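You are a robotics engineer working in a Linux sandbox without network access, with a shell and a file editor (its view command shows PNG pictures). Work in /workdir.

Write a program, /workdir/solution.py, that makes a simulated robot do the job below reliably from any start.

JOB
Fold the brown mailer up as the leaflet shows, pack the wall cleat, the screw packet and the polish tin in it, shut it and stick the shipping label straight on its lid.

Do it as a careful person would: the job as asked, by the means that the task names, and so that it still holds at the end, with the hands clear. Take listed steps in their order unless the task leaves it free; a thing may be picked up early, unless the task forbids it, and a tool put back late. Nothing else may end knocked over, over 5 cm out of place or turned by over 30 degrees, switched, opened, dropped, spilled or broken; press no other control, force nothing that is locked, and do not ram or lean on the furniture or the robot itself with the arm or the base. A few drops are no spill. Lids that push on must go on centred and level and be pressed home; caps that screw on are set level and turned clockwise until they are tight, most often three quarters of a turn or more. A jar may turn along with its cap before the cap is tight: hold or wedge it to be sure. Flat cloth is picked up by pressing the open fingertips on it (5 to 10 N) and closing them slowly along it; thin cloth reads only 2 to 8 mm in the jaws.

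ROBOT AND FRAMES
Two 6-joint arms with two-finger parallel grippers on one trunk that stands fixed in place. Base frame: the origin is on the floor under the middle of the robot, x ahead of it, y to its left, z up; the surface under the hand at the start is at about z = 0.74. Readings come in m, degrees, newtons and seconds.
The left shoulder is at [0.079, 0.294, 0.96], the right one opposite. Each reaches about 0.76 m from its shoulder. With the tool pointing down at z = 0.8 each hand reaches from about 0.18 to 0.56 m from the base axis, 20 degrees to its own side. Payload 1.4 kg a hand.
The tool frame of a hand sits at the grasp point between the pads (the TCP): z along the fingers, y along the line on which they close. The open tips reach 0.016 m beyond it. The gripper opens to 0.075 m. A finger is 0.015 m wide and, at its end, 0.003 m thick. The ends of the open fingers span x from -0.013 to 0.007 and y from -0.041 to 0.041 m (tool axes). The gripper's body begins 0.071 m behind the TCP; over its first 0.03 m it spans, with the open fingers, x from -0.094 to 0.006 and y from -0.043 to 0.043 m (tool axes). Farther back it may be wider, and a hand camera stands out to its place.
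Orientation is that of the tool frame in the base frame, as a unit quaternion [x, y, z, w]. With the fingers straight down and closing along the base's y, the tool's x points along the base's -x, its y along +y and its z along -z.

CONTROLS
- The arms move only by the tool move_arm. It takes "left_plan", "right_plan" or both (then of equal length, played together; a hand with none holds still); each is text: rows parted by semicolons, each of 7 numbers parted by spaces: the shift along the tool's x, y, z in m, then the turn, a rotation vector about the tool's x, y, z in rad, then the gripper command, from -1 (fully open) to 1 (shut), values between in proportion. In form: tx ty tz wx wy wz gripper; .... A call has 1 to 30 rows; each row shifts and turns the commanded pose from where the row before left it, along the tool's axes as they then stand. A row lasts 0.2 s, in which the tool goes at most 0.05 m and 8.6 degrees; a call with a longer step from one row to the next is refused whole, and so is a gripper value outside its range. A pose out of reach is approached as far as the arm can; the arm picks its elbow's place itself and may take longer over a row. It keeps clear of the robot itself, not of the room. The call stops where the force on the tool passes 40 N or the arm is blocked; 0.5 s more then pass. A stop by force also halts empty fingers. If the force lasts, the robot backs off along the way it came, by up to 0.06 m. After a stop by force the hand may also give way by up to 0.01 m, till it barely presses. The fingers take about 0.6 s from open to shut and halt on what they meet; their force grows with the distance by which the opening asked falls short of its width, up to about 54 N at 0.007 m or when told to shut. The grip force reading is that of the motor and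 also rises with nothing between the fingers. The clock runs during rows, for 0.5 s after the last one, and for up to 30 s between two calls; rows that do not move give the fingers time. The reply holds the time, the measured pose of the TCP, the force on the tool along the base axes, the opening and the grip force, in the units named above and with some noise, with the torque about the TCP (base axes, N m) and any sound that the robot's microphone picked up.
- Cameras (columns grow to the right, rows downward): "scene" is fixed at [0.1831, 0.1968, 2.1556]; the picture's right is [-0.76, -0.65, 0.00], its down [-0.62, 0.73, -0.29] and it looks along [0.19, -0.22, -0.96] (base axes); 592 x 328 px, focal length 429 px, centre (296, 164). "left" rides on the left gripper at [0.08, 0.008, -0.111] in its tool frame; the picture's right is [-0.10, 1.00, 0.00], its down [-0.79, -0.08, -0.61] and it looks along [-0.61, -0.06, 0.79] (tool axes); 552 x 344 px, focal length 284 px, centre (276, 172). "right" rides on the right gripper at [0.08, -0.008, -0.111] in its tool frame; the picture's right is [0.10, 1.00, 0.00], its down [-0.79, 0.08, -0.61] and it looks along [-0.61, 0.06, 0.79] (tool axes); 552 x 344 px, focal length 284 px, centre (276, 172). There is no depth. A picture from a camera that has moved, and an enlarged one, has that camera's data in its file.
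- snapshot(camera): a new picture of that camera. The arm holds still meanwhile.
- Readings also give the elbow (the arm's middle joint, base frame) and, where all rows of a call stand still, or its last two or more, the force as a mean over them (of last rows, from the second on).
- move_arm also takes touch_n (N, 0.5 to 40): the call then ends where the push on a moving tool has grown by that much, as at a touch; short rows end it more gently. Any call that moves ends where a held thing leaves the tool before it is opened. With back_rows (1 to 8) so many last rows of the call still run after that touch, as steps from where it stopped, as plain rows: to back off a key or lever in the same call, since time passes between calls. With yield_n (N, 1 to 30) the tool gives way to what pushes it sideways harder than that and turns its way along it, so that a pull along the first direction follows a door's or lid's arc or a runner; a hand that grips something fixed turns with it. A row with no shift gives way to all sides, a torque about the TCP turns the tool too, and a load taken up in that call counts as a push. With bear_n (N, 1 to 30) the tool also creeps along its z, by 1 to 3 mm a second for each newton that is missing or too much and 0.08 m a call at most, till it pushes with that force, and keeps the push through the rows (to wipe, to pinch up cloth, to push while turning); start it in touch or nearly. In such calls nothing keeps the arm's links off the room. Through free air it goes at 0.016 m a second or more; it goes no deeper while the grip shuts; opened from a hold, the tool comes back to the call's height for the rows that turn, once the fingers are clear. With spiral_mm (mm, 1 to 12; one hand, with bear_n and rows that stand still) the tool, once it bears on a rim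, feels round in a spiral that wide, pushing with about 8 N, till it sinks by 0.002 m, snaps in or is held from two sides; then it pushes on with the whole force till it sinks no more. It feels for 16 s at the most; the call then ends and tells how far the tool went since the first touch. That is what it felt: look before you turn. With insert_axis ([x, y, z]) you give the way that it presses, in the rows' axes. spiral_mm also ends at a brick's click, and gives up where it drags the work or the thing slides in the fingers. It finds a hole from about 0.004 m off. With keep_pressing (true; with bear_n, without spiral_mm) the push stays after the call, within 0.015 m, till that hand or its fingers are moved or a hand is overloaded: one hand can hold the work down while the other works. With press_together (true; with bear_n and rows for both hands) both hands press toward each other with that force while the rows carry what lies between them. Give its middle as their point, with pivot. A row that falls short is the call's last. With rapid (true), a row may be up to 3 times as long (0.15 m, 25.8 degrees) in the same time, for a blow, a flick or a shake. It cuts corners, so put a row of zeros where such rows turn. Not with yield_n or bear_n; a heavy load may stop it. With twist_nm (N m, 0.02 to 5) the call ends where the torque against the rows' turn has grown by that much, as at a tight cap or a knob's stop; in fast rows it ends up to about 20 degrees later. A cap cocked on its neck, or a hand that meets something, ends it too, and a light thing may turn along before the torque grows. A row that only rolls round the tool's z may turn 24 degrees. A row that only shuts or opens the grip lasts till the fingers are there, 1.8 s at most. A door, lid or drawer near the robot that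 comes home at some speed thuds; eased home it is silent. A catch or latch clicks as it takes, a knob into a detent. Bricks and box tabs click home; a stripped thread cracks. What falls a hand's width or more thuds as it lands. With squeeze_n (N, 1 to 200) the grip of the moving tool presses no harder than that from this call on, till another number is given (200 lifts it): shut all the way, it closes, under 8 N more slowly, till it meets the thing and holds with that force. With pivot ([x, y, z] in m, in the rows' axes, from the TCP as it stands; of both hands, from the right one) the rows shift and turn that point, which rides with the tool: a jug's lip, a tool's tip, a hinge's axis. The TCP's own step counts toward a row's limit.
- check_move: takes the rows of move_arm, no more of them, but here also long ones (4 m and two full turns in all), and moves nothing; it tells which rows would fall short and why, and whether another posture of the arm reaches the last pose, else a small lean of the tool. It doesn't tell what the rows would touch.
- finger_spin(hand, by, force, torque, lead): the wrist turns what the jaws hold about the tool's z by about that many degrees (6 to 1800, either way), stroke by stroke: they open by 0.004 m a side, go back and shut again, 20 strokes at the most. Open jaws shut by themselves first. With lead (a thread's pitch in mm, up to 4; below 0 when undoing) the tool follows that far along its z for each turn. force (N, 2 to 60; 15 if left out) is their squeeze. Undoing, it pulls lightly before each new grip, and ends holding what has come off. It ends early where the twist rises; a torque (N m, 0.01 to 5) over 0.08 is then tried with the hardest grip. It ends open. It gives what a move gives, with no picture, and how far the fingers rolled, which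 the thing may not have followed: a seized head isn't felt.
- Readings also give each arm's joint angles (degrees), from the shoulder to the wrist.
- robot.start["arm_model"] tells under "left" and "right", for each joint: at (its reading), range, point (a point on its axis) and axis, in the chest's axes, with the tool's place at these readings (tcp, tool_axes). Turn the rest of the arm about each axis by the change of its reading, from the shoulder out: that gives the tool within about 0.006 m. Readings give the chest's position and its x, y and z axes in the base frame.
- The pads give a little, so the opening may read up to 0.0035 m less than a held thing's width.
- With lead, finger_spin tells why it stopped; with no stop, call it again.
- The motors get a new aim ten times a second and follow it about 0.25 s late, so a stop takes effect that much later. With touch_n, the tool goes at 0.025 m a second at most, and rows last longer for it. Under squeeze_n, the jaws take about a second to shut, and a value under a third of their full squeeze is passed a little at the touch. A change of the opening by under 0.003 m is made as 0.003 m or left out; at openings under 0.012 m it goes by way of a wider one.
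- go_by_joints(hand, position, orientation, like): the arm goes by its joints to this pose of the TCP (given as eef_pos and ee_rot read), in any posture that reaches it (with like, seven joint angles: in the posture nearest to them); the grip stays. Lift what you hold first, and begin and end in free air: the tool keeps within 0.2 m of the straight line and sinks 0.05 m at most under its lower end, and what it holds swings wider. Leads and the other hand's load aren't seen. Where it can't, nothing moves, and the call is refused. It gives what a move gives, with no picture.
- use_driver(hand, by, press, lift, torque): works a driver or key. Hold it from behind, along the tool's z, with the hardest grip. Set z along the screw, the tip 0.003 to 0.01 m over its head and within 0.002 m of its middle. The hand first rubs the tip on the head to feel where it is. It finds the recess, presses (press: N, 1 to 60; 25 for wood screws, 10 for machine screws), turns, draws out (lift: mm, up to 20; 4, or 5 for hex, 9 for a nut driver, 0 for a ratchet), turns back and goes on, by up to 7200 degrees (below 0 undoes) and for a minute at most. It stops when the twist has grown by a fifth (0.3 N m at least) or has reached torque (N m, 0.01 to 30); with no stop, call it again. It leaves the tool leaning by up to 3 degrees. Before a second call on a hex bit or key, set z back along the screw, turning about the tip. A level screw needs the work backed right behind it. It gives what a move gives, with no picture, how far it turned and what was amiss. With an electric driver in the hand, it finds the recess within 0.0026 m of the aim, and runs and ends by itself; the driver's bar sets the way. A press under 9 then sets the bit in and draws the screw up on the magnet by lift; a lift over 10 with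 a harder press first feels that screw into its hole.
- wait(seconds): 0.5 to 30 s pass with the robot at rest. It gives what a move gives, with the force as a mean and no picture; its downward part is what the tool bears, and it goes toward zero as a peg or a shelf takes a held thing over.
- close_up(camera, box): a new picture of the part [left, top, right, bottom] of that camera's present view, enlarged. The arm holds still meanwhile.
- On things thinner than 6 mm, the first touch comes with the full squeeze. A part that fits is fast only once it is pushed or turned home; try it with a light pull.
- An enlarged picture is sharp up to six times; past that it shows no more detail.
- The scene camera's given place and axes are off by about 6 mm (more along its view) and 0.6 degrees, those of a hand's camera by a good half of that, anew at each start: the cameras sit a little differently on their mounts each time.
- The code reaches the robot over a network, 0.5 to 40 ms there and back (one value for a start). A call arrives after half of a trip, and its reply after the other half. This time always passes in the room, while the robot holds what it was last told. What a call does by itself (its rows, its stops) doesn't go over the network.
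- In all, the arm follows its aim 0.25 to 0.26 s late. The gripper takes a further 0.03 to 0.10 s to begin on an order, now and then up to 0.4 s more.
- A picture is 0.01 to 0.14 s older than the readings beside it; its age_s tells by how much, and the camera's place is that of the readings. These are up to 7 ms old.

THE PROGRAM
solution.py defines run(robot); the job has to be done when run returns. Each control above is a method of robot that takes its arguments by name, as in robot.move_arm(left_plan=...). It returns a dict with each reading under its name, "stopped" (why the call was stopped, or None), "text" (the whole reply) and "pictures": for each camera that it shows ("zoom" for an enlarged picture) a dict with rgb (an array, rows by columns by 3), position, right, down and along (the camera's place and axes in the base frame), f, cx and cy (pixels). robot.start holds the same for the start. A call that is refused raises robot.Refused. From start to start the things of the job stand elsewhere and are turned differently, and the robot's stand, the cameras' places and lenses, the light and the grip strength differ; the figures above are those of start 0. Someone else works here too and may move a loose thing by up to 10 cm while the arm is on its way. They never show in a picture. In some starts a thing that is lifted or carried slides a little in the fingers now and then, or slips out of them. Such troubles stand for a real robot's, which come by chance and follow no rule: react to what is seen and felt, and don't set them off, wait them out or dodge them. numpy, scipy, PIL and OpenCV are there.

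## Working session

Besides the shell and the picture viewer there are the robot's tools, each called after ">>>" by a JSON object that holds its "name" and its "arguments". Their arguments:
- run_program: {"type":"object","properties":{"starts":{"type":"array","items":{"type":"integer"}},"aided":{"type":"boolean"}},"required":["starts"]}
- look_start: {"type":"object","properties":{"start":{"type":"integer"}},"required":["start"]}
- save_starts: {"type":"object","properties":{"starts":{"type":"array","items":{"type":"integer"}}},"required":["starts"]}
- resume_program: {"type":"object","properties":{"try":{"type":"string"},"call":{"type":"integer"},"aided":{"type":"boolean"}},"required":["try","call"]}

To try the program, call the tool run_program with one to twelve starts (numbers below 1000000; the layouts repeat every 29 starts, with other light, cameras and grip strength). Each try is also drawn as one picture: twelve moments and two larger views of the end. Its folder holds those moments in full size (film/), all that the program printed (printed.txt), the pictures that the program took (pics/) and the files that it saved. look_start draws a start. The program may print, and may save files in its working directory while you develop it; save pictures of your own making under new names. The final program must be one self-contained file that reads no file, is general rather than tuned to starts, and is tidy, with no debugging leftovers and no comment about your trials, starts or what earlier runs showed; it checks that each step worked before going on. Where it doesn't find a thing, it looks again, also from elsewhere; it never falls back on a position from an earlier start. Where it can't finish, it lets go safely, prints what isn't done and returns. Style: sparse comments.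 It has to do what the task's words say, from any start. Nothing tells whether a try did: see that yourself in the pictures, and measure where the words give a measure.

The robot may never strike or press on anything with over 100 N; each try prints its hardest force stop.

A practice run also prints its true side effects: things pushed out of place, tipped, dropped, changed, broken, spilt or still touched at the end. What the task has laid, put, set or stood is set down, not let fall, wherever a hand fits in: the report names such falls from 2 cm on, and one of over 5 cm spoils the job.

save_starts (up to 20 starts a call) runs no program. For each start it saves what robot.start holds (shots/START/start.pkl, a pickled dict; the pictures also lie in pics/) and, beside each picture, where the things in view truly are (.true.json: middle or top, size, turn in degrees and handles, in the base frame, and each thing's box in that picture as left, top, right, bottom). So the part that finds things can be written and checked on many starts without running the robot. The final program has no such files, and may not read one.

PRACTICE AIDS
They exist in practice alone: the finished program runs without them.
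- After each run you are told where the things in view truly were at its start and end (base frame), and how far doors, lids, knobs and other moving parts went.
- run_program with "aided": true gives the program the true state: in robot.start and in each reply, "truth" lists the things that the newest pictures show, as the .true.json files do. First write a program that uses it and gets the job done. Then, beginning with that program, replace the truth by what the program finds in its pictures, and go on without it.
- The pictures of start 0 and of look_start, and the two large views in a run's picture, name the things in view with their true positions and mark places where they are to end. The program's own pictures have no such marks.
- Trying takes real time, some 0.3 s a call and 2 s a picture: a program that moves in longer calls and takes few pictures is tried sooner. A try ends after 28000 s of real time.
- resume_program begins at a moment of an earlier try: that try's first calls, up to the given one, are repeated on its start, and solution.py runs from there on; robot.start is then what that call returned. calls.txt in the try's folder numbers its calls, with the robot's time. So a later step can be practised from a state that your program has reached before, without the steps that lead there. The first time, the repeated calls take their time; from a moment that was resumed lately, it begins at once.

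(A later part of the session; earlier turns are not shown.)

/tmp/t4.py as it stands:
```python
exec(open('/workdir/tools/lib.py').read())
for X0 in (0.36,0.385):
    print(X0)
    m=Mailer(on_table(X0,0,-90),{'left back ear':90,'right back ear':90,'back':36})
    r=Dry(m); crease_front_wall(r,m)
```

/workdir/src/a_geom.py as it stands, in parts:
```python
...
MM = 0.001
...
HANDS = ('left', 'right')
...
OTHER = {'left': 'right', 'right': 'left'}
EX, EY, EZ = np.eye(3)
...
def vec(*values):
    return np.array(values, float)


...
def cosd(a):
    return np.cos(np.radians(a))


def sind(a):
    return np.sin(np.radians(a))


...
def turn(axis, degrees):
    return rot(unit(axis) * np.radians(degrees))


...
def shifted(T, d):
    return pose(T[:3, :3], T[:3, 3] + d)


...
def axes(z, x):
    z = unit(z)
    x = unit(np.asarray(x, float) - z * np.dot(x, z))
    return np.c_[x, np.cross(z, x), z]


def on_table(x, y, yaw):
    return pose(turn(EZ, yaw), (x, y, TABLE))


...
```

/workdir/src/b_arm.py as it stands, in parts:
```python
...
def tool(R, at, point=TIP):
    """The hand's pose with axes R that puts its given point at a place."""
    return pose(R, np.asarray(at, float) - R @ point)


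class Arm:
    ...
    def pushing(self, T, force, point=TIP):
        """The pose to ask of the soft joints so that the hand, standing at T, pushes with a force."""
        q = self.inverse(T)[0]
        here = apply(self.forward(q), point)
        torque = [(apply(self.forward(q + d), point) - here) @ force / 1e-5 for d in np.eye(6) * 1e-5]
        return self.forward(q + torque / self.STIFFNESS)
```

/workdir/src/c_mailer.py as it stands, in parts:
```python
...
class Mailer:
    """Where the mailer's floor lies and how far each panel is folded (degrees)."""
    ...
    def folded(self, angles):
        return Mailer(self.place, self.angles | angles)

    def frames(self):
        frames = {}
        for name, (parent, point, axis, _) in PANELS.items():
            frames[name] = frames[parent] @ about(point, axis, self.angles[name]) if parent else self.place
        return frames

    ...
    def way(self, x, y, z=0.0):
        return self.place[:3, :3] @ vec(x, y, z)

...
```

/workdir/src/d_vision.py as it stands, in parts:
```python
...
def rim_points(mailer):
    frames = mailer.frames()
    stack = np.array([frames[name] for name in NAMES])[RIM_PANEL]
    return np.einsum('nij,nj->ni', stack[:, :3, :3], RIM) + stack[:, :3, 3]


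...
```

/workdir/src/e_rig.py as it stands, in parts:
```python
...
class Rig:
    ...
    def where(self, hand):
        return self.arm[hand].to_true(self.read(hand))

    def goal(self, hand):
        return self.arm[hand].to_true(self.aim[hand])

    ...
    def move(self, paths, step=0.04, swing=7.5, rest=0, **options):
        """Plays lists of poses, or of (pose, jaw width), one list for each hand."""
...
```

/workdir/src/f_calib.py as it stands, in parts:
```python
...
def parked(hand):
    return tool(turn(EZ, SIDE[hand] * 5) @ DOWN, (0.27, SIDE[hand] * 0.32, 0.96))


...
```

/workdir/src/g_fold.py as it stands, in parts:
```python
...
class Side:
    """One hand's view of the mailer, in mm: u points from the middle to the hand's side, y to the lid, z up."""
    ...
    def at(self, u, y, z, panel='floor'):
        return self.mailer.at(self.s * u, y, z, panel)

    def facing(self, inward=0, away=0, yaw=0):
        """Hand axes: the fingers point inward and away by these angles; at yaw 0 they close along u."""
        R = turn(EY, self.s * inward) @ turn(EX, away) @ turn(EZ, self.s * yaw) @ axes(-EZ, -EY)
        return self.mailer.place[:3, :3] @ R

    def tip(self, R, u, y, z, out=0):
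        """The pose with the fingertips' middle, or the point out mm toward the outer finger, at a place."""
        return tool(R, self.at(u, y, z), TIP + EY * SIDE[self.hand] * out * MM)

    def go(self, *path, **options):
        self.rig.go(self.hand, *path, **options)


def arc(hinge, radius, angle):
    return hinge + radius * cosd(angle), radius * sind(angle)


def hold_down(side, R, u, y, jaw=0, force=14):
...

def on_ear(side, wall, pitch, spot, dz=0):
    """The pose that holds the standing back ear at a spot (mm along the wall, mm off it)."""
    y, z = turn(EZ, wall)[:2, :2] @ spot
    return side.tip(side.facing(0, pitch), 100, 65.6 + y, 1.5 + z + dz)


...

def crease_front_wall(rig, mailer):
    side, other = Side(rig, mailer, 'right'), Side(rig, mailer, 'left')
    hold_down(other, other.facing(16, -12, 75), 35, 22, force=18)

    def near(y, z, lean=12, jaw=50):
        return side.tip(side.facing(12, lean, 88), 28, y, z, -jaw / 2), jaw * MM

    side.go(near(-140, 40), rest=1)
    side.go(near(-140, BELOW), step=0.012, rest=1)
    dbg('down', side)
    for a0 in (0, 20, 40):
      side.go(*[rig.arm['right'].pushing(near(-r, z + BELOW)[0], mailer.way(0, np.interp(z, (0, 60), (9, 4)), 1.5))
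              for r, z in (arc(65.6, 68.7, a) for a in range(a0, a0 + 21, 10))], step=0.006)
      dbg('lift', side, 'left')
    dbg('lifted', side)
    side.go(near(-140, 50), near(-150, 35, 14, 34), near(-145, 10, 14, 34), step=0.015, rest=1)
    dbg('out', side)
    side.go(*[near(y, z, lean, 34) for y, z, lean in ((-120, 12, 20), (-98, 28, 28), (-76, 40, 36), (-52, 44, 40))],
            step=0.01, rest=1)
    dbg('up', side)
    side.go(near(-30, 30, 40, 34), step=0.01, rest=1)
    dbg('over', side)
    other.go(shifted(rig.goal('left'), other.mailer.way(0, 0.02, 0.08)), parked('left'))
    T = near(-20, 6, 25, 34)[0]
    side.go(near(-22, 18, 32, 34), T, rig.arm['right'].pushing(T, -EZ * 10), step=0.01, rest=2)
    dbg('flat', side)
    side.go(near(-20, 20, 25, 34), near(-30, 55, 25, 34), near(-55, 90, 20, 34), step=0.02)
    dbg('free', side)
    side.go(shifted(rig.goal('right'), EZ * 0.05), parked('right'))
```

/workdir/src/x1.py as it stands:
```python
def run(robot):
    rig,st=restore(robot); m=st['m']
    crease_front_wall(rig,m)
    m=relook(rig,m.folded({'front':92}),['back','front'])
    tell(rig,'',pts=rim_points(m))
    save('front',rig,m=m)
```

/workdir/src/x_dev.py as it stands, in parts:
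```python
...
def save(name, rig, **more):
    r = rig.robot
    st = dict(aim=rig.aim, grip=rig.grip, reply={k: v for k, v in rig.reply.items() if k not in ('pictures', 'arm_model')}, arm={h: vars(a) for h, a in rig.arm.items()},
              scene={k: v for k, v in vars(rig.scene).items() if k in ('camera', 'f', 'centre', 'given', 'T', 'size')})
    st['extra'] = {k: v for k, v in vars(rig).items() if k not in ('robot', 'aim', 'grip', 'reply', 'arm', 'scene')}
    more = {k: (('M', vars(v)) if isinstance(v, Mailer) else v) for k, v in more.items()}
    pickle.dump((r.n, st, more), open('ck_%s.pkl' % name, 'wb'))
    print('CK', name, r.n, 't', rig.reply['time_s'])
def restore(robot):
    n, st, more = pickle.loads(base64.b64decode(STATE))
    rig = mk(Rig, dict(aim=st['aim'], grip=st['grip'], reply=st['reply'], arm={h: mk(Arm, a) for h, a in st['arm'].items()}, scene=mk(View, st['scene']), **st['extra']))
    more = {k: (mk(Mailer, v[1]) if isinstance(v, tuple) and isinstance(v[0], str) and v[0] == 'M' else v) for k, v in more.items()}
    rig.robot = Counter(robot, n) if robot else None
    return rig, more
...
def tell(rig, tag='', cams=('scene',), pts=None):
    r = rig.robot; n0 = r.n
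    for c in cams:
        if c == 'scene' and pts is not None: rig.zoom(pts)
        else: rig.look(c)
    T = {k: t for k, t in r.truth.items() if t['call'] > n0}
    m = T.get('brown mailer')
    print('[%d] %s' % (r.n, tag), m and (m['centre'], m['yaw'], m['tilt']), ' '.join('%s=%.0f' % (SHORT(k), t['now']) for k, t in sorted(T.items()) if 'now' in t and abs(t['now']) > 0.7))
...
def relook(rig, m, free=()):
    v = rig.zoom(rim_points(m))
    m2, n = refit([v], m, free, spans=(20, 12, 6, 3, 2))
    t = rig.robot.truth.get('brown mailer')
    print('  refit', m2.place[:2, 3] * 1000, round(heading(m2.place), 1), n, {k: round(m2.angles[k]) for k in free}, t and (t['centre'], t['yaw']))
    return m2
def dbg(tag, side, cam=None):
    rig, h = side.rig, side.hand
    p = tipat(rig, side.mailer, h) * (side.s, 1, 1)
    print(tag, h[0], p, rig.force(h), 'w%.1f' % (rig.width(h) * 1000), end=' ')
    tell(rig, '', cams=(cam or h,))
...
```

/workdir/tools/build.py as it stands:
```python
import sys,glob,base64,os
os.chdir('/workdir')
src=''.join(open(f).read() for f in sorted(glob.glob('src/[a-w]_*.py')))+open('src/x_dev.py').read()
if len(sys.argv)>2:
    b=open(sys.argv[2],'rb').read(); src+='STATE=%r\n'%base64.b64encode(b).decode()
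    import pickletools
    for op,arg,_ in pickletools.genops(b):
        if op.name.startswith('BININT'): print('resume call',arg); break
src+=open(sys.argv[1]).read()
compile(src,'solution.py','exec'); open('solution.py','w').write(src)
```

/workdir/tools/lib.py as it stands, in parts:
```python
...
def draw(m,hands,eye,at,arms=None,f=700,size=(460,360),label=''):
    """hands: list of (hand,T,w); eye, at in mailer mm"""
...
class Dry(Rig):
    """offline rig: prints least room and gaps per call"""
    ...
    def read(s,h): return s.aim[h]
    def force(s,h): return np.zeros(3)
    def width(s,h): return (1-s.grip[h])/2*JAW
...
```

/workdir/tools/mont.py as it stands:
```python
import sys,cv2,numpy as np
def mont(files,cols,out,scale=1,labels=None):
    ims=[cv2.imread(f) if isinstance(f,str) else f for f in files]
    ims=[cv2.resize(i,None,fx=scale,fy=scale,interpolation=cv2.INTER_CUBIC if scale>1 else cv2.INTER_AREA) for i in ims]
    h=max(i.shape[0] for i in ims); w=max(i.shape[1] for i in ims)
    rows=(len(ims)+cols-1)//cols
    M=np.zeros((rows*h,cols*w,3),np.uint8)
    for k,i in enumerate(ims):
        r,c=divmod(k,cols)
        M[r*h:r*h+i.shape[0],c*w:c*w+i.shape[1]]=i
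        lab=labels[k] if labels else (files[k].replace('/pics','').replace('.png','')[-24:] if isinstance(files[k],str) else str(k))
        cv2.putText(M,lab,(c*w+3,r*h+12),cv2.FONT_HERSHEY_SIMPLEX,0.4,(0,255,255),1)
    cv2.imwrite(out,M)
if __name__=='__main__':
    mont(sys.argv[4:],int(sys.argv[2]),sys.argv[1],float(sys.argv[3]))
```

>>> {"name": "resume_program", "arguments": {"try": "026_start16", "call": 78, "aided": true}}

```text
start 16: the program ran to its end; ended at 157 s after 29 calls; force stops 0; side effects: none; picture: runs/029_start16/film.png
truly, at the start (base frame, m): brown mailer middle [0.359, -0.008, 0.741], turned -86.0 degrees; wall cleat middle [0.361, 0.336, 0.748], turned 73.0 degrees; brown mailer inside top [0.363, -0.008, 0.743], turned -86.0 degrees; screw packet middle [0.631, 0.23, 0.748], turned -30.0 degrees; polish tin middle [0.496, 0.379, 0.748], turned -11.0 degrees; shipping label middle [0.49, -0.328, 0.815], turned -81.0 degrees; brown mailer left inner wall middle [0.345, 0.204, 0.741], turned to 0.0 degrees (shut 90.0, open 0.0); brown mailer left wall top middle [0.347, 0.167, 0.741], turned to 0.0 degrees (shut 90.0, open 0.0); brown mailer left outer wall middle [0.35, 0.129, 0.741], turned to 0.0 degrees (shut 90.0, open 0.0); brown mailer left front ear middle [0.252, 0.114, 0.741], turned to -0.0 degrees (shut 90.0, open 0.0); brown mailer left back ear middle [0.449, 0.128, 0.741], turned to 0.0 degrees (shut 90.0, open 0.0); brown mailer right inner wall middle [0.373, -0.221, 0.741], turned to 0.0 degrees (shut 90.0, open 0.0); label feeder middle [0.522, -0.323, 0.777], turned -81.0 degrees; brown mailer left lid wing middle [0.55, 0.123, 0.741], turned to 0.0 degrees (shut 90.0, open 0.0);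 brown mailer front wall middle [0.26, -0.015, 0.741], turned to 0.0 degrees (shut 90.0, open 0.0); brown mailer right wall top middle [0.371, -0.184, 0.741], turned to 0.0 degrees (shut 90.0, open 0.0)
truly, at the end (base frame, m): brown mailer middle [0.373, 0.0, 0.741], turned -86.0 degrees; wall cleat middle [0.361, 0.336, 0.748], turned 73.0 degrees; brown mailer inside top [0.377, 0.001, 0.743], turned -86.0 degrees; screw packet middle [0.631, 0.23, 0.748], turned -30.0 degrees; polish tin middle [0.496, 0.379, 0.748], turned -11.0 degrees; shipping label middle [0.49, -0.328, 0.815], turned -81.0 degrees; brown mailer left inner wall middle [0.356, 0.213, 0.742], turned to -0.0 degrees (shut 90.0, open 0.0); brown mailer left wall top middle [0.359, 0.176, 0.742], turned to -0.0 degrees (shut 90.0, open 0.0); brown mailer right inner wall middle [0.389, -0.212, 0.742], turned to -0.0 degrees (shut 90.0, open 0.0); brown mailer right front ear middle [0.285, -0.136, 0.742], turned to 0.0 degrees (shut 90.0, open 0.0); brown mailer left front ear middle [0.264, 0.122, 0.742], turned to 0.5 degrees (shut 90.0, open 0.0); brown mailer left outer wall middle [0.362, 0.138, 0.742], turned to 0.3 degrees (shut 90.0, open 0.0); brown mailer right wall top middle [0.387, -0.175, 0.742], turned to -0.0 degrees (shut 90.0, open 0.0); brown mailer right outer wall middle [0.384, -0.137, 0.742], turned to 0.0 degrees (shut 90.0, open 0.0); brown mailer left back ear middle [0.44, 0.106, 0.785], turned to 89.4 degrees (shut 90.0, open 0.0); label feeder middle [0.522, -0.323, 0.777], turned -81.0 degrees
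truly, parts that move: brown mailer left inner wall turns from 90 (shut) to 0 (open) degrees: 0 at the start, 0 to 0 on the way, -0 at the end; brown mailer left wall top turns from 90 (shut) to 0 (open) degrees: 0 at the start, 0 to 0 on the way, -0 at the end; brown mailer left outer wall turns from 90 (shut) to 0 (open) degrees: 0 at the start, 0 to 0.5 on the way, 0.3 at the end; brown mailer left front ear turns from 90 (shut) to 0 (open) degrees: -0 at the start, -0 to 0.5 on the way, 0.5 at the end; brown mailer left back ear turns from 90 (shut) to 0 (open) degrees: 0 at the start, 0 to 89.4 on the way, 89.4 at the end; brown mailer right inner wall turns from 90 (shut) to 0 (open) degrees: 0 at the start, 0 to 0 on the way, -0 at the end; brown mailer left lid wing turns from 90 (shut) to 0 (open) degrees: 0 at the start, 0 to 0.1 on the way, 0.1 at the end; brown mailer front wall turns from 90 (shut) to 0 (open) degrees: 0 at the start, 0 to 0.3 on the way, 0 at the end
touch l [37.8 22.6  5.7] [-0.9  0.2  1.6] w0.0 [81]  ([0.373, 0.0, 0.741], -86.0, 0) back=36 Lback ear=89 Rback ear=90
held l [37.9 20.7  0.4] [ 0.5  1.3 24.6] w0.0 [83]  ([0.373, 0.0, 0.741], -86.0, 0) back=36 Lback ear=89 Rback ear=90
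down r [  29.5 -117.3    3.1] [-0.7  0.1  2.5] w50.0 [86]  ([0.373, 0.0, 0.741], -86.0, 0) back=36 Lback ear=89 Rback ear=90
lift r [ 22.9 -87.7  30.8] [-0.6  0.3 -2.2] w50.0 [88]  ([0.373, 0.0, 0.741], -85.0, 0) back=36 Lback ear=89 Rback ear=90
lift r [ 21.3 -70.5  52.4] [ 1.   0.6 -2.7] w50.0 [90]  ([0.373, 0.0, 0.741], -85.0, 0) back=36 Lback ear=89 Rback ear=90
lift r [ 23.4 -56.3  67.4] [-1.8 -0.2 -1.4] w50.0 [92]  ([0.373, 0.0, 0.741], -85.0, 0) back=36 Lback ear=89 Rback ear=90
lifted r [ 23.4 -56.3  67.4] [-1.8 -0.2 -1.4] w50.0 [93]  ([0.373, 0.0, 0.741], -85.0, 0) back=36 Lback ear=89 Rback ear=90
out r [  28.  -130.2   15.4] [-0.6 -0.1  2.8] w34.0 [95]  ([0.373, 0.0, 0.741], -85.0, 0) back=36 Lback ear=89 Rback ear=90
up r [ 30.  -41.5  54.5] [-1.6  0.2  2.7] w34.0 [97]  ([0.373, 0.0, 0.741], -85.0, 0) back=36 Lback ear=89 Rback ear=90
over r [ 32.7 -18.2  41.3] [-2.6 -3.   2.6] w34.0 [99]  ([0.373, 0.0, 0.741], -85.0, 0) back=36 Lback ear=89 Rback ear=90
flat r [30.  -6.4 10.9] [-0.2  0.7 13.6] w33.7 [102]  ([0.373, 0.0, 0.741], -86.0, 0) back=36 Lback ear=89 Rback ear=90
free r [ 27.  -33.3  95.9] [ 0.1 -0.7 -2. ] w34.0 [104]  ([0.373, 0.0, 0.741], -86.0, 0) back=36 Lback ear=89 Rback ear=90
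  refit [372.3   7.1] -84.4 330 {'back': 37, 'front': 91} ([0.373, 0.0, 0.741], -86.0)
[107]  ([0.373, 0.0, 0.741], -86.0, 0) Lback ear=89
CK front 107 t 156.9
```

```bash
cd /workdir && ls runs/029_start16/pics/*.png | head -8; python3 tools/mont.py v/a.png 2 1.2 $(ls runs/029_start16/pics/*.png | sed -n '4,5p')
```

```text
runs/029_start16/pics/101_zoom.png
runs/029_start16/pics/104_left.png
runs/029_start16/pics/106_left.png
runs/029_start16/pics/110_right.png
runs/029_start16/pics/112_left.png
runs/029_start16/pics/114_left.png
runs/029_start16/pics/117_left.png
runs/029_start16/pics/118_right.png
```

View /workdir/v/a.png

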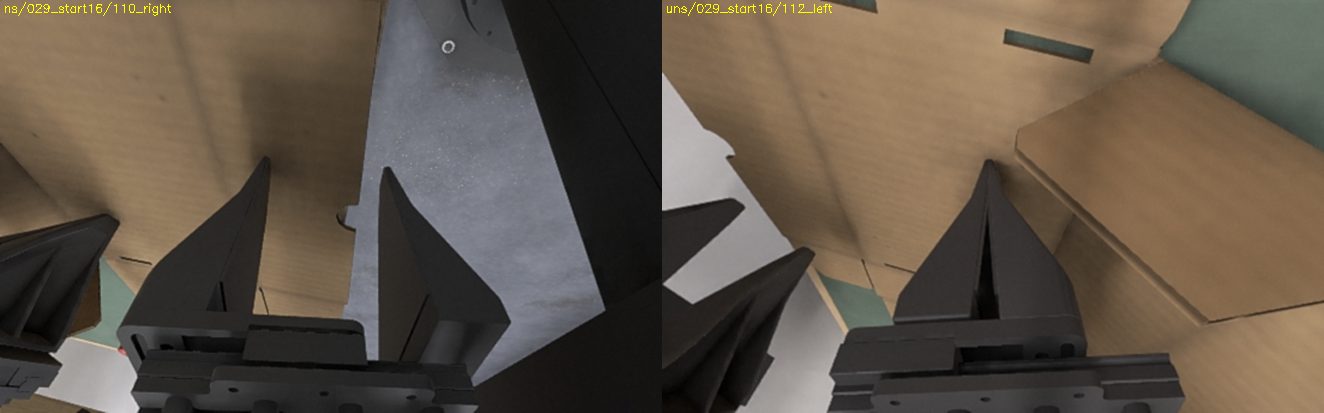

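```bash
cd /workdir && python3 - <<'E'
s=open('src/g_fold.py').read()
a=s.index("    side.go(near(-140, 40), rest=1)"); b=s.index("    dbg('lifted', side)\n    side.go(near(-140, 50)")
s=s[:a]+'''    side.go(near(-141, 40), rest=1)
    side.go(near(-141, -10), step=0.012, rest=1)
    dbg('down', side)
    low = (rig.where('right')[2, 3] - rig.goal('right')[2, 3]) / MM - 13
    side.go(*[rig.arm['right'].pushing(near(-r, z + low)[0], mailer.way(0, np.interp(z, (0, 60), (8, 4)), 0))
              for r, z in (arc(65.6, 68.7, a) for a in range(0, 61, 10))], step=0.006)
'''+s[b:]
open('src/g_fold.py','w').write(s)
E
python3 tools/build.py src/x1.py runs/026_start16/ck_back.pkl
```

```text
resume call 78
```

>>> {"name": "resume_program", "arguments": {"try": "026_start16", "call": 78, "aided": true}}

```text
start 16: the program crashed; ended at 143 s after 13 calls; force stops 1, the hardest at 40 N; side effects: kit mailer is still touched; kit mailer front is still touched; picture: runs/030_start16/film.png
truly, at the start (base frame, m): brown mailer middle [0.359, -0.008, 0.741], turned -86.0 degrees; wall cleat middle [0.361, 0.336, 0.748], turned 73.0 degrees; brown mailer inside top [0.363, -0.008, 0.743], turned -86.0 degrees; screw packet middle [0.631, 0.23, 0.748], turned -30.0 degrees; polish tin middle [0.496, 0.379, 0.748], turned -11.0 degrees; shipping label middle [0.49, -0.328, 0.815], turned -81.0 degrees; brown mailer left inner wall middle [0.345, 0.204, 0.741], turned to 0.0 degrees (shut 90.0, open 0.0); brown mailer left wall top middle [0.347, 0.167, 0.741], turned to 0.0 degrees (shut 90.0, open 0.0); brown mailer left outer wall middle [0.35, 0.129, 0.741], turned to 0.0 degrees (shut 90.0, open 0.0); brown mailer left front ear middle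 [0.252, 0.114, 0.741], turned to -0.0 degrees (shut 90.0, open 0.0); brown mailer left back ear middle [0.449, 0.128, 0.741], turned to 0.0 degrees (shut 90.0, open 0.0); brown mailer right inner wall middle [0.373, -0.221, 0.741], turned to 0.0 degrees (shut 90.0, open 0.0); label feeder middle [0.522, -0.323, 0.777], turned -81.0 degrees; brown mailer left lid wing middle [0.55, 0.123, 0.741], turned to 0.0 degrees (shut 90.0, open 0.0); brown mailer front wall middle [0.26, -0.015, 0.741], turned to 0.0 degrees (shut 90.0, open 0.0); brown mailer right wall top middle [0.371, -0.184, 0.741], turned to 0.0 degrees (shut 90.0, open 0.0)
truly, at the end (base frame, m): brown mailer middle [0.395, 0.001, 0.742], turned -81.0 degrees; wall cleat middle [0.361, 0.336, 0.748], turned 73.0 degrees; brown mailer inside top [0.399, 0.002, 0.743], turned -81.0 degrees; screw packet middle [0.631, 0.23, 0.748], turned -30.0 degrees; polish tin middle [0.496, 0.379, 0.748], turned -11.0 degrees; shipping label middle [0.49, -0.328, 0.815], turned -81.0 degrees; brown mailer front wall middle [0.302, -0.015, 0.76], turned to 32.1 degrees (shut 90.0, open 0.0); brown mailer left back ear middle [0.454, 0.113, 0.785], turned to 89.4 degrees (shut 90.0, open 0.0); brown mailer back wall middle [0.488, 0.017, 0.761], turned to 33.7 degrees (shut 90.0, open 0.0); brown mailer left outer wall middle [0.372, 0.137, 0.742], turned to 0.3 degrees (shut 90.0, open 0.0); brown mailer right front ear middle [0.324, -0.142, 0.759], turned to 0.0 degrees (shut 90.0, open 0.0); brown mailer left wall top middle [0.366, 0.174, 0.742], turned to -0.4 degrees (shut 90.0, open 0.0); brown mailer left front ear middle [0.281, 0.113, 0.759], turned to 0.5 degrees (shut 90.0, open 0.0); brown mailer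 right back ear middle [0.487, -0.085, 0.785], turned to 90.3 degrees (shut 90.0, open 0.0); brown mailer right outer wall middle [0.418, -0.135, 0.742], turned to 0.1 degrees (shut 90.0, open 0.0); brown mailer left inner wall middle [0.36, 0.211, 0.742], turned to -0.3 degrees (shut 90.0, open 0.0)
truly, parts that move: brown mailer left inner wall turns from 90 (shut) to 0 (open) degrees: 0 at the start, -0.3 to 0 on the way, -0.3 at the end; brown mailer left wall top turns from 90 (shut) to 0 (open) degrees: 0 at the start, -0.4 to 0 on the way, -0.4 at the end; brown mailer left outer wall turns from 90 (shut) to 0 (open) degrees: 0 at the start, 0 to 0.5 on the way, 0.3 at the end; brown mailer left front ear turns from 90 (shut) to 0 (open) degrees: -0 at the start, -0 to 0.5 on the way, 0.5 at the end; brown mailer left back ear turns from 90 (shut) to 0 (open) degrees: 0 at the start, 0 to 89.4 on the way, 89.4 at the end; brown mailer right inner wall turns from 90 (shut) to 0 (open) degrees: 0 at the start, 0 to 0 on the way, -0 at the end; brown mailer left lid wing turns from 90 (shut) to 0 (open) degrees: 0 at the start, 0 to 0.1 on the way, 0.1 at the end; brown mailer front wall turns from 90 (shut) to 0 (open) degrees: 0 at the start, 0 to 53.1 on the way, 32.1 at the end
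touch l [37.8 22.6  5.7] [-0.9  0.2  1.6] w0.0 [81]  ([0.373, 0.0, 0.741], -86.0, 0) back=36 Lback ear=89 Rback ear=90
held l [38.9 20.5  0.1] [ 2.3 -0.1 23.7] w0.0 [83]  ([0.373, 0.0, 0.741], -86.0, 0) back=36 Lback ear=89 Rback ear=90
down r [  32.9 -120.4   -1.4] [-4.9 -0.6 15.5] w49.9 [86]  ([0.373, 0.0, 0.741], -86.0, 0) back=36 Lback ear=89 Rback ear=90
lifted r [ 29.8 -78.9  54.3] [-7.  -1.8 -0.5] w50.6 [88]  ([0.373, 0.0, 0.741], -86.0, 0) back=36 front=53 Lback ear=89 Rback ear=90
out r [  30.7 -130.2   15.2] [-0.8  0.4  3.5] w34.0 [90]  ([0.373, 0.0, 0.741], -86.0, 0) back=36 front=16 Lback ear=89 Rback ear=90
Traceback (most recent call last):
  File "solution.py", line 841, in run
    crease_front_wall(rig,m)
    ~~~~~~~~~~~~~~~~~^^^^^^^
  File "solution.py", line 760, in crease_front_wall
    side.go(*[near(y, z, lean, 34) for y, z, lean in ((-120, 12, 20), (-98, 28, 28), (-76, 40, 36), (-52, 44, 40))],
    ~~~~~~~^^^^^^^^^^^^^^^^^^^^^^^^^^^^^^^^^^^^^^^^^^^^^^^^^^^^^^^^^^^^^^^^^^^^^^^^^^^^^^^^^^^^^^^^^^^^^^^^^^^^^^^^^
  File "solution.py", line 688, in go
    self.rig.go(self.hand, *path, **options)
    ~~~~~~~~~~~^^^^^^^^^^^^^^^^^^^^^^^^^^^^^
  File "solution.py", line 553, in go
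    self.move({hand: list(path)}, **options)
    ~~~~~~~~~^^^^^^^^^^^^^^^^^^^^^^^^^^^^^^^
  File "solution.py", line 531, in move
    self.play(tracks, **options)
    ~~~~~~~~~^^^^^^^^^^^^^^^^^^^
  File "solution.py", line 830, in _logged
    try: _play(self,tracks,**o)
         ~~~~~^^^^^^^^^^^^^^^^^
  File "solution.py", line 550, in play
    raise Trouble(self.reply['stopped'] or text[text.index('out of reach'):].split('\n')[0])
<run_path>.Trouble: stopped in row 13 (left hand): the force on the tool passed its limit at 40 N (the readings are from after the stop); the commanded pose is now the measured one
```

```bash
cd /workdir && python3 - <<'E'
s=open('src/g_fold.py').read()
a=s.index('def arc(');b=s.index('def on_ear'); c=s.index('def crease_front_wall')
s=s[:a]+'''def hold_down(side, R, u, y, jaw=0, force=16):
    rig, hand = side.rig, side.hand
    side.go((side.tip(R, u, y, 40), jaw), rest=1)
    T = side.tip(R, u, y, 2)
    side.go(T, step=0.012, rest=1)
    asked = force - 5
    for _ in range(3):
        side.go(rig.arm[hand].pushing(T, -EZ * asked), step=0.004, rest=2)
        missing = force + 2 - rig.force(hand)[2]
        if abs(missing) < 3:
            break
        asked += 0.7 * missing
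    dbg('held', side)


class Flap:
    """A panel that lies flat, worked by one hand's outer finger. r is measured outward from its hinge."""

    def __init__(self, side, hinge, out, length):
        self.side, self.hinge, self.out, self.length = side, vec(*hinge), vec(*out), length

    def finger(self, r, z, lean, jaw, push=(0, 0)):
        side = self.side
        if self.out[0]:
            R, offset = side.facing(lean), jaw / 2
        else:
            R, offset = side.facing(10, lean, 88), -jaw / 2
        T = side.tip(R, *(self.hinge + r * self.out), z, offset)
        force = side.mailer.way(*(-push[0] * self.out * (side.s, 1)), push[1])
        return side.rig.arm[side.hand].pushing(T, force), jaw * MM

    def catch(self):
        """Lifts the free edge with the finger's pad, far enough for it to stay off the table."""
        side, rig, L = self.side, self.side.rig, self.length
        side.go(self.finger(L + 7, 40, 12, 60), rest=1)
        side.go(self.finger(L + 7, -9, 12, 60), step=0.012, rest=1)
        low = (rig.where(side.hand) - rig.goal(side.hand))[2, 3] / MM - 11
        dbg('down %.1f' % low, side)
        side.go(*[self.finger(L * cosd(a), L * sind(a) + low, 12, np.interp(a, (30, 60), (60, 36)),
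                              (np.interp(a, (0, 50), (8, 4)), 0)) for a in range(0, 71, 10)], step=0.006)
        dbg('lifted', side)
        side.go(self.finger(L - 5, L - 5, 12, 50), self.finger(L + 12, 45, 12, 60), self.finger(L + 8, 4, 12, 60),
                step=0.015, rest=1)
        dbg('out', side)

    def sweep(self, start, end, grasp=15):
        """Carries the lifted edge on round the hinge."""
        path = []
        for a in np.arange(start, end + 1, 10):
            lean, jaw = np.interp(a, (20, 80), (12, 36)), np.interp(a, (30, 70), (60, 34))
            slope = max(a, 90 - lean)
            r, z = self.length * vec(cosd(a), sind(a)) - grasp * vec(cosd(slope), sind(slope))
            down = max(a - 80, 0)
            path.append(self.finger(r, max(z, 4), lean, jaw, 4 * vec(cosd(down), -sind(down))))
        self.side.go(*path, step=0.008, rest=1)
        dbg('swept', self.side)

    def flatten(self):
        r = 20 - self.length
        self.side.go(self.finger(r, 18, 30, 34, (1, -3)), self.finger(r, 7, 25, 34, (0, -10)), step=0.008, rest=2)
        dbg('flat', self.side)
        self.side.go(self.finger(r, 20, 25, 34), self.finger(r + 12, 55, 25, 34), self.finger(r + 35, 90, 20, 34), step=0.02)
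        dbg('free', self.side)


def withdraw(rig, *hands):
    rig.move({hand: [shifted(rig.goal(hand), EZ * 0.07), parked(hand)] for hand in hands})


def crease_back_ear(rig, mailer, hand):
    side, other = Side(rig, mailer, hand), Side(rig, mailer, OTHER[hand])
    hold_down(other, other.facing(8, 5), 50, 96)
    ear = Flap(side, (100.4, 96), (1, 0), 61)
    ear.catch()
    ear.sweep(20, 140)
    ear.flatten()
    withdraw(rig, *HANDS)


'''+s[b:c]+'''def crease_front_wall(rig, mailer):
    side, other = Side(rig, mailer, 'right'), Side(rig, mailer, 'left')
    hold_down(other, other.facing(16, -10, 75), 35, 24, force=18)
    wall = Flap(side, (28, -65.6), (0, -1), 68.7)
    wall.catch()
    wall.sweep(20, 130)
    other.go(shifted(rig.goal('left'), mailer.way(0, 0.02, 0.08)), parked('left'))
    wall.flatten()
    withdraw(rig, 'right')
'''
open('src/g_fold.py','w').write(s)
E
cat >> /tmp/t4.py <<'E'
print('ears')
for X0 in (0.30,0.37):
  m=Mailer(on_table(X0,0,-90),{'left back ear':90})
  r=Dry(m); crease_back_ear(r,m,'right')
E
sed -i 's/def force(s,h): return np.zeros(3)/def force(s,h): return vec(0,0,18)/' tools/lib.py
python3 /tmp/t4.py
python3 tools/build.py src/x1.py runs/026_start16/ck_back.pkl
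```

```text
0.36
  3 l:left back ear=18
  5 r:body=18
  6 r:body=18
  7 r:body=15
  8 arms=19
0.385
  3 l:left back ear=18
  8 arms=19
ears
  2 l:left back ear=11
  3 l:left back ear=5
  2 l:left back ear=11
  3 l:left back ear=3
resume call 78
```

>>> {"name": "resume_program", "arguments": {"try": "026_start16", "call": 78, "aided": true}}

```text
start 16: the program ran to its end; ended at 158 s after 21 calls; force stops 0; side effects: none; picture: runs/031_start16/film.png
truly, at the start (base frame, m): brown mailer middle [0.359, -0.008, 0.741], turned -86.0 degrees; wall cleat middle [0.361, 0.336, 0.748], turned 73.0 degrees; brown mailer inside top [0.363, -0.008, 0.743], turned -86.0 degrees; screw packet middle [0.631, 0.23, 0.748], turned -30.0 degrees; polish tin middle [0.496, 0.379, 0.748], turned -11.0 degrees; shipping label middle [0.49, -0.328, 0.815], turned -81.0 degrees; brown mailer left inner wall middle [0.345, 0.204, 0.741], turned to 0.0 degrees (shut 90.0, open 0.0); brown mailer left wall top middle [0.347, 0.167, 0.741], turned to 0.0 degrees (shut 90.0, open 0.0); brown mailer left outer wall middle [0.35, 0.129, 0.741], turned to 0.0 degrees (shut 90.0, open 0.0); brown mailer left front ear middle [0.252, 0.114, 0.741], turned to -0.0 degrees (shut 90.0, open 0.0); brown mailer left back ear middle [0.449, 0.128, 0.741], turned to 0.0 degrees (shut 90.0, open 0.0); brown mailer right inner wall middle [0.373, -0.221, 0.741], turned to 0.0 degrees (shut 90.0, open 0.0); label feeder middle [0.522, -0.323, 0.777], turned -81.0 degrees; brown mailer left lid wing middle [0.55, 0.123, 0.741], turned to 0.0 degrees (shut 90.0, open 0.0); brown mailer front wall middle [0.26, -0.015, 0.741], turned to 0.0 degrees (shut 90.0, open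 0.0); brown mailer right wall top middle [0.371, -0.184, 0.741], turned to 0.0 degrees (shut 90.0, open 0.0)
truly, at the end (base frame, m): brown mailer middle [0.437, 0.013, 0.741], turned -80.0 degrees; wall cleat middle [0.361, 0.336, 0.748], turned 73.0 degrees; brown mailer inside top [0.441, 0.014, 0.743], turned -80.0 degrees; screw packet middle [0.631, 0.23, 0.748], turned -30.0 degrees; polish tin middle [0.496, 0.379, 0.748], turned -11.0 degrees; shipping label middle [0.49, -0.328, 0.815], turned -81.0 degrees; brown mailer left inner wall middle [0.4, 0.223, 0.742], turned to 0.0 degrees (shut 90.0, open 0.0); brown mailer left front ear middle [0.333, 0.126, 0.77], turned to 0.5 degrees (shut 90.0, open 0.0); brown mailer left wall top middle [0.407, 0.186, 0.742], turned to -0.0 degrees (shut 90.0, open 0.0); brown mailer right front ear middle [0.378, -0.129, 0.77], turned to 0.0 degrees (shut 90.0, open 0.0); brown mailer left outer wall middle [0.413, 0.149, 0.742], turned to 0.0 degrees (shut 90.0, open 0.0); label feeder middle [0.522, -0.323, 0.777], turned -81.0 degrees; brown mailer right inner wall middle [0.474, -0.197, 0.742], turned to 0.0 degrees (shut 90.0, open 0.0); brown mailer left back ear middle [0.495, 0.125, 0.785], turned to 89.4 degrees (shut 90.0, open 0.0); brown mailer right wall top middle [0.468, -0.16, 0.741], turned to -0.0 degrees (shut 90.0, open 0.0); brown mailer right outer wall middle [0.461, -0.123, 0.741], turned to 0.0 degrees (shut 90.0, open 0.0)
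truly, parts that move: brown mailer left inner wall turns from 90 (shut) to 0 (open) degrees: 0 at the start, 0 to 0 on the way, 0 at the end; brown mailer left wall top turns from 90 (shut) to 0 (open) degrees: 0 at the start, 0 to 0 on the way, -0 at the end; brown mailer left outer wall turns from 90 (shut) to 0 (open) degrees: 0 at the start, 0 to 0.5 on the way, 0 at the end; brown mailer left front ear turns from 90 (shut) to 0 (open) degrees: -0 at the start, -0 to 0.5 on the way, 0.5 at the end; brown mailer left back ear turns from 90 (shut) to 0 (open) degrees: 0 at the start, 0 to 89.4 on the way, 89.4 at the end; brown mailer right inner wall turns from 90 (shut) to 0 (open) degrees: 0 at the start, 0 to 0 on the way, 0 at the end; brown mailer left lid wing turns from 90 (shut) to 0 (open) degrees: 0 at the start, 0 to 0.1 on the way, 0.1 at the end; brown mailer front wall turns from 90 (shut) to 0 (open) degrees: 0 at the start, 0 to 119.1 on the way, 58.2 at the end
held l [38.  22.9  1.7] [ 0.4  0.1 19.1] w0.0 [82]  ([0.373, 0.0, 0.741], -86.0, 0) back=36 Lback ear=89 Rback ear=90
down -9.3 r [  32.8 -115.3   -1.5] [-0.9 -0.3  7.2] w59.9 [85]  ([0.373, 0.0, 0.741], -86.0, 0) back=36 Lback ear=89 Rback ear=90
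lifted r [ 31.1 -73.2  60.2] [-7.1 -5.2  0.3] w36.5 [87]  ([0.378, -0.001, 0.741], -83.0, 0) back=36 front=61 Lback ear=89 Rback ear=90
out r [  29.6 -114.    12.3] [-0.5  0.6  2.6] w59.6 [89]  ([0.378, -0.001, 0.741], -83.0, 0) back=36 front=24 Lback ear=89 Rback ear=90
swept r [ 34.5 -24.6  47.1] [-6.5 -1.6  4.8] w34.4 [91]  ([0.378, -0.001, 0.741], -83.0, 0) back=36 front=119 Lback ear=89 Rback ear=90
flat r [ 34.  -11.7   8.1] [-4.6 -1.6 11.9] w34.0 [94]  ([0.437, 0.013, 0.742], -80.0, 0) back=34 front=58 Lback ear=89 Rback ear=90
free r [ 27.  -30.1  96.8] [ 0.3  0.6 -2.5] w34.0 [96]  ([0.437, 0.013, 0.741], -80.0, 0) back=34 front=58 Lback ear=89 Rback ear=90
  refit [406.3  15. ] -78.9 180 {'back': 29, 'front': 85} ([0.437, 0.013, 0.741], -80.0)
[99]  ([0.437, 0.013, 0.741], -80.0, 0) Lback ear=89
CK front 99 t 157.7
```

```bash
cd /workdir && python3 - <<'E'
s=open('src/g_fold.py').read()
s=s.replace("hold_down(other, other.facing(16, -10, 75), 35, 24, force=18)","hold_down(other, other.facing(14, -10, 78), 35, 38, force=21)")
s=s.replace("""    wall.sweep(20, 130)
    other.go(shifted(rig.goal('left'), mailer.way(0, 0.02, 0.08)), parked('left'))
    wall.flatten()
    withdraw(rig, 'right')
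""","""    wall.sweep(20, 150)
    wall.flatten()
    withdraw(rig, *HANDS)
""")
s=s.replace("self.finger(r, 18, 30, 34, (1, -3)), self.finger(r, 7, 25, 34, (0, -10))","self.finger(r, 16, 36, 34, (1, -5)), self.finger(r, 9, 36, 34, (0, -12))")
s=s.replace("self.finger(r, 20, 25, 34), self.finger(r + 12, 55, 25, 34), self.finger(r + 35, 90, 20, 34), step=0.02)","self.finger(r + 3, 22, 36, 34), self.finger(r + 20, 55, 36, 34), self.finger(r + 55, 90, 25, 34), step=0.02)")
s=s.replace("r = 20 - self.length","r = 22 - self.length")
s=s.replace("hold_down(other, other.facing(8, 5), 50, 96)","hold_down(other, other.facing(8, 5), 42, 96)")
open('src/g_fold.py','w').write(s)
E
python3 /tmp/t4.py
python3 tools/build.py src/x1.py runs/026_start16/ck_back.pkl
```

```text
0.36
  4 l:floor=18
  5 l:table=18 l:floor=15
  7 r:body=18
  8 r:body=18
  9 r:body=15
  11 r:front=17
0.385
  3 l:floor=20
  4 l:table=19 l:floor=16
  5 l:table=16 l:floor=13
  11 r:table=19 r:front=16
ears
  2 l:left back ear=10
  3 l:left back ear=3
  9 r:right back ear=18
  2 l:left back ear=10
  3 l:left back ear=1
  9 r:table=18 r:right back ear=15
resume call 78
```

>>> {"name": "resume_program", "arguments": {"try": "026_start16", "call": 78, "aided": true}}

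```text
start 16: the program ran to its end; ended at 156 s after 20 calls; force stops 0; side effects: none; picture: runs/032_start16/film.png
truly, at the start (base frame, m): brown mailer middle [0.359, -0.008, 0.741], turned -86.0 degrees; wall cleat middle [0.361, 0.336, 0.748], turned 73.0 degrees; brown mailer inside top [0.363, -0.008, 0.743], turned -86.0 degrees; screw packet middle [0.631, 0.23, 0.748], turned -30.0 degrees; polish tin middle [0.496, 0.379, 0.748], turned -11.0 degrees; shipping label middle [0.49, -0.328, 0.815], turned -81.0 degrees; brown mailer left inner wall middle [0.345, 0.204, 0.741], turned to 0.0 degrees (shut 90.0, open 0.0); brown mailer left wall top middle [0.347, 0.167, 0.741], turned to 0.0 degrees (shut 90.0, open 0.0); brown mailer left outer wall middle [0.35, 0.129, 0.741], turned to 0.0 degrees (shut 90.0, open 0.0); brown mailer left front ear middle [0.252, 0.114, 0.741], turned to -0.0 degrees (shut 90.0, open 0.0); brown mailer left back ear middle [0.449, 0.128, 0.741], turned to 0.0 degrees (shut 90.0, open 0.0); brown mailer right inner wall middle [0.373, -0.221, 0.741], turned to 0.0 degrees (shut 90.0, open 0.0); label feeder middle [0.522, -0.323, 0.777], turned -81.0 degrees; brown mailer left lid wing middle [0.55, 0.123, 0.741], turned to 0.0 degrees (shut 90.0, open 0.0); brown mailer front wall middle [0.26, -0.015, 0.741], turned to 0.0 degrees (shut 90.0, open 0.0); brown mailer right wall top middle [0.371, -0.184, 0.741], turned to 0.0 degrees (shut 90.0, open 0.0)
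truly, at the end (base frame, m): brown mailer middle [0.377, -0.001, 0.742], turned -83.0 degrees; wall cleat middle [0.361, 0.336, 0.748], turned 73.0 degrees; brown mailer inside top [0.381, -0.001, 0.743], turned -83.0 degrees; screw packet middle [0.631, 0.23, 0.748], turned -30.0 degrees; polish tin middle [0.496, 0.379, 0.748], turned -11.0 degrees; shipping label middle [0.49, -0.328, 0.815], turned -81.0 degrees; brown mailer left inner wall middle [0.353, 0.211, 0.742], turned to -0.0 degrees (shut 90.0, open 0.0); brown mailer left wall top middle [0.357, 0.173, 0.742], turned to -0.0 degrees (shut 90.0, open 0.0); brown mailer right front ear middle [0.306, -0.134, 0.773], turned to -37.9 degrees (shut 90.0, open 0.0); brown mailer left front ear middle [0.277, 0.111, 0.773], turned to -37.9 degrees (shut 90.0, open 0.0); brown mailer right inner wall middle [0.402, -0.213, 0.742], turned to -0.0 degrees (shut 90.0, open 0.0); brown mailer left outer wall middle [0.361, 0.136, 0.742], turned to 0.0 degrees (shut 90.0, open 0.0); brown mailer right wall top middle [0.397, -0.176, 0.742], turned to -0.0 degrees (shut 90.0, open 0.0); brown mailer left back ear middle [0.44, 0.107, 0.785], turned to 89.4 degrees (shut 90.0, open 0.0); brown mailer right outer wall middle [0.393, -0.138, 0.742], turned to 0.0 degrees (shut 90.0, open 0.0); label feeder middle [0.522, -0.323, 0.777], turned -81.0 degrees
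truly, parts that move: brown mailer left inner wall turns from 90 (shut) to 0 (open) degrees: 0 at the start, 0 to 0 on the way, -0 at the end; brown mailer left wall top turns from 90 (shut) to 0 (open) degrees: 0 at the start, 0 to 0 on the way, -0 at the end; brown mailer left outer wall turns from 90 (shut) to 0 (open) degrees: 0 at the start, 0 to 0.5 on the way, 0 at the end; brown mailer left front ear turns from 90 (shut) to 0 (open) degrees: -0 at the start, -77.7 to 0.5 on the way, -37.9 at the end; brown mailer left back ear turns from 90 (shut) to 0 (open) degrees: 0 at the start, 0 to 89.4 on the way, 89.4 at the end; brown mailer right inner wall turns from 90 (shut) to 0 (open) degrees: 0 at the start, 0 to 0 on the way, -0 at the end; brown mailer left lid wing turns from 90 (shut) to 0 (open) degrees: 0 at the start, 0 to 0.1 on the way, 0.1 at the end; brown mailer front wall turns from 90 (shut) to 0 (open) degrees: 0 at the start, 0 to 161.3 on the way, 85.3 at the end
held l [38.1 36.4  0.7] [-0.9  0.8 22.5] w0.0 [82]  ([0.373, 0.0, 0.741], -86.0, 0) back=36 Lback ear=89 Rback ear=90
down -9.4 r [  32.8 -115.1   -1.5] [-0.9 -0.3  7.3] w59.9 [85]  ([0.373, 0.0, 0.741], -86.0, 0) back=36 Lback ear=89 Rback ear=90
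lifted r [ 31.1 -72.4  60.3] [-7.3 -5.3  0.5] w36.7 [87]  ([0.377, -0.001, 0.741], -83.0, 0) back=36 front=62 Lback ear=89 Rback ear=90
out r [  29.5 -114.    11.6] [-0.8 -0.5  1.1] w59.8 [89]  ([0.377, -0.001, 0.741], -83.0, 0) back=36 front=24 Lback ear=89 Rback ear=90
swept r [ 35.1 -13.6  35.9] [-10.9  -1.6  14.7] w34.4 [91]  ([0.377, -0.001, 0.741], -83.0, 0) back=36 front=143 Lback ear=89 Lfront ear=-15 Rback ear=90 Rfront ear=-15
flat r [ 37.1 -11.6  19.6] [-11.5  -0.5  30.2] w33.7 [93]  ([0.377, -0.001, 0.741], -83.0, 0) back=36 front=161 Lback ear=89 Lfront ear=-78 Rback ear=90 Rfront ear=-78
free r [ 28.2 -54.7  96.8] [-0.4  0.1 -2.6] w34.4 [95]  ([0.377, -0.001, 0.741], -83.0, 0) back=36 front=85 Lback ear=89 Lfront ear=-38 Rback ear=90 Rfront ear=-38
  refit [376.4   5.6] -82.2 412 {'back': 36, 'front': 86} ([0.377, -0.001, 0.742], -83.0)
[98]  ([0.377, -0.001, 0.742], -83.0, 0) Lback ear=89 Lfront ear=-38 Rfront ear=-38
CK front 98 t 155.4
```

```bash
cd /workdir && python3 - <<'E'
s=open('src/g_fold.py').read()
s=s.replace("""    wall.sweep(20, 150)
    wall.flatten()
""","""    wall.sweep(20, 145)
    wall.leave()
""")
s=s.replace("for a in np.arange(start, end + 1, 10):","for a in np.linspace(start, end, 13):")
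s=s.replace("""        dbg('flat', self.side)
""","""        dbg('flat', self.side)
        self.side.go(self.finger(r + 3, 22, 36, 34))

    def leave(self):
        r = 22 - self.length
""").replace("self.side.go(self.finger(r + 3, 22, 36, 34), self.finger(r + 20, 55, 36, 34),","self.side.go(self.finger(r + 20, 55, 36, 34),")
s=s.replace("    ear.flatten()\n","    ear.flatten()\n    ear.leave()\n")
s+='''

def crease_front_ear(rig, mailer, hand):
    side, other = Side(rig, mailer, hand), Side(rig, mailer, OTHER[hand])
    hold_down(other, other.facing(), 42, 5, jaw=0.05)
    frame = mailer.frames()['front']
    R = frame[:3, :3] @ turn(EZ, side.s * 20) @ axes(EY, side.s * EX)

    def jaws(u, far, near, y=-103, push=(0, 0)):
        T = tool(R, side.at(u, y, (far + near) / 2, 'front'))
        return rig.arm[hand].pushing(T, frame[:3, :3] @ vec(side.s * push[0], 0, push[1])), (far - near) * MM

    side.go(jaws(150, -22, -42, -150), rest=1)
    side.go(jaws(150, -22, -42), step=0.02, rest=1)
    dbg('behind', side)
    side.go(jaws(151, 12, -20, push=(0, 2)), jaws(139, 28, -18, push=(-1.5, 1)), jaws(120, 38, -14, push=(-2.5, 0)), step=0.008, rest=1)
    dbg('90', side)
    side.go(jaws(100, 38, -8, push=(-2.5, 0)), jaws(82, 28, -6, push=(-1.5, 0)), jaws(72, 20, -6), step=0.008, rest=1)
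    dbg('150', side)
    side.go(jaws(72, 4, 4), rest=5, squeeze_n=18)
    dbg('shut', side)
    side.go(jaws(72, 30, -8), rest=2, squeeze_n=200)
    side.go(jaws(80, 36, -10, -125), jaws(100, 40, -10, -160), step=0.015)
    dbg('free', side)
    withdraw(rig, *HANDS)
'''
open('src/g_fold.py','w').write(s)
E
cat > /tmp/t4.py <<'E'
exec(open('/workdir/tools/lib.py').read())
for X0 in (0.36,0.385):
  for h in HANDS:
    print(X0,h)
    m=Mailer(on_table(X0,0,-90),{'left back ear':90,'right back ear':90,'back':36,'front':74})
    r=Dry(m); crease_front_ear(r,m,h)
mont([draw(m.folded({'right front ear':a}),r.shots[k],(350,200,300),(50,-50,50)) for k,a in ((4,0),(5,90),(6,150),(7,172))],2,'v/a.png')
E
python3 /tmp/t4.py
```

```text
0.36 left
  2 r:right back ear=12
  3 r:right back ear=10
  4 l:body=14
  5 l:body=13
  6 l:body=18 l:left front ear=15
  7 l:left front ear=11 l:front=8
  8 l:front=6
  9 l:front=10
  11 r:right back ear=14
0.36 right
  2 l:left back ear=12
  3 l:left back ear=10
  4 r:body=14
  5 r:body=13
  6 r:body=18 r:right front ear=15
  7 r:right front ear=11 r:front=8
  8 r:front=6
  9 r:front=10
  11 l:left back ear=14
0.385 left
  2 r:right back ear=12
  3 r:right back ear=10
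  6 l:left front ear=16
  7 l:left front ear=11 l:front=8
  8 l:front=6
  9 l:front=10
  11 r:right back ear=13
0.385 right
  2 l:left back ear=12
  3 l:left back ear=10
  6 r:right front ear=16
  7 r:right front ear=11 r:front=8
  8 r:front=6
  9 r:front=10
  11 l:left back ear=13
```

View /workdir/v/a.png

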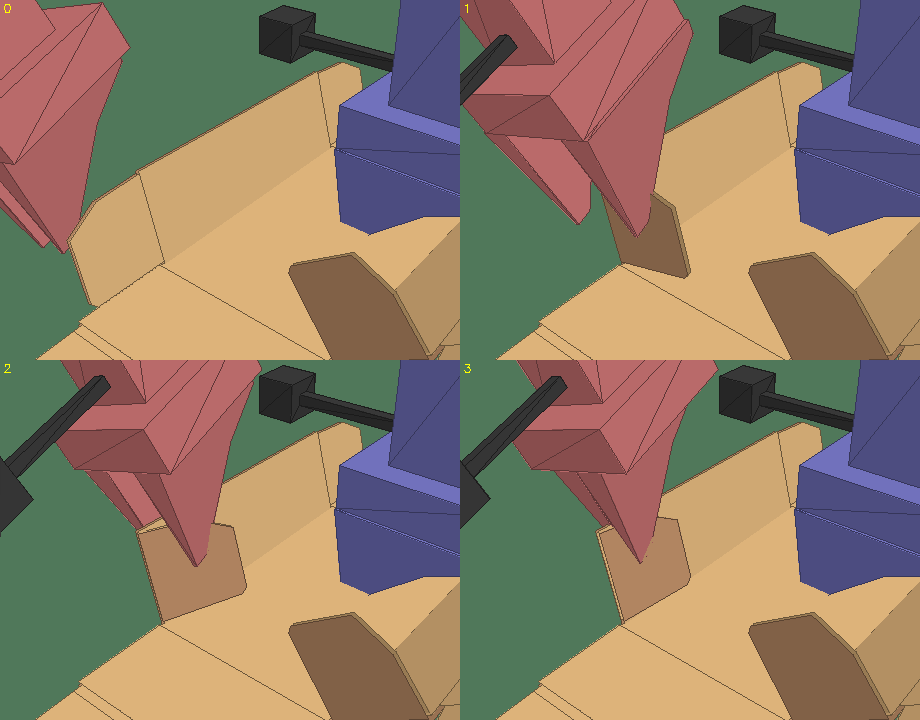

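```bash
cd /workdir && cat > src/x1.py <<'E'
def run(robot):
    rig,st=restore(robot); m=st['m']
    crease_front_wall(rig,m)
    m=relook(rig,m.folded({'front':72}),['back','front'])
    save('front',rig,m=m)
    for h in HANDS:
        crease_front_ear(rig,m,h)
        m=relook(rig,m.folded({h+' front ear':92}),['front',h+' front ear'])
    tell(rig,'',pts=rim_points(m))
    save('fears',rig,m=m)
E
python3 tools/build.py src/x1.py runs/026_start16/ck_back.pkl
```

```text
resume call 78
```

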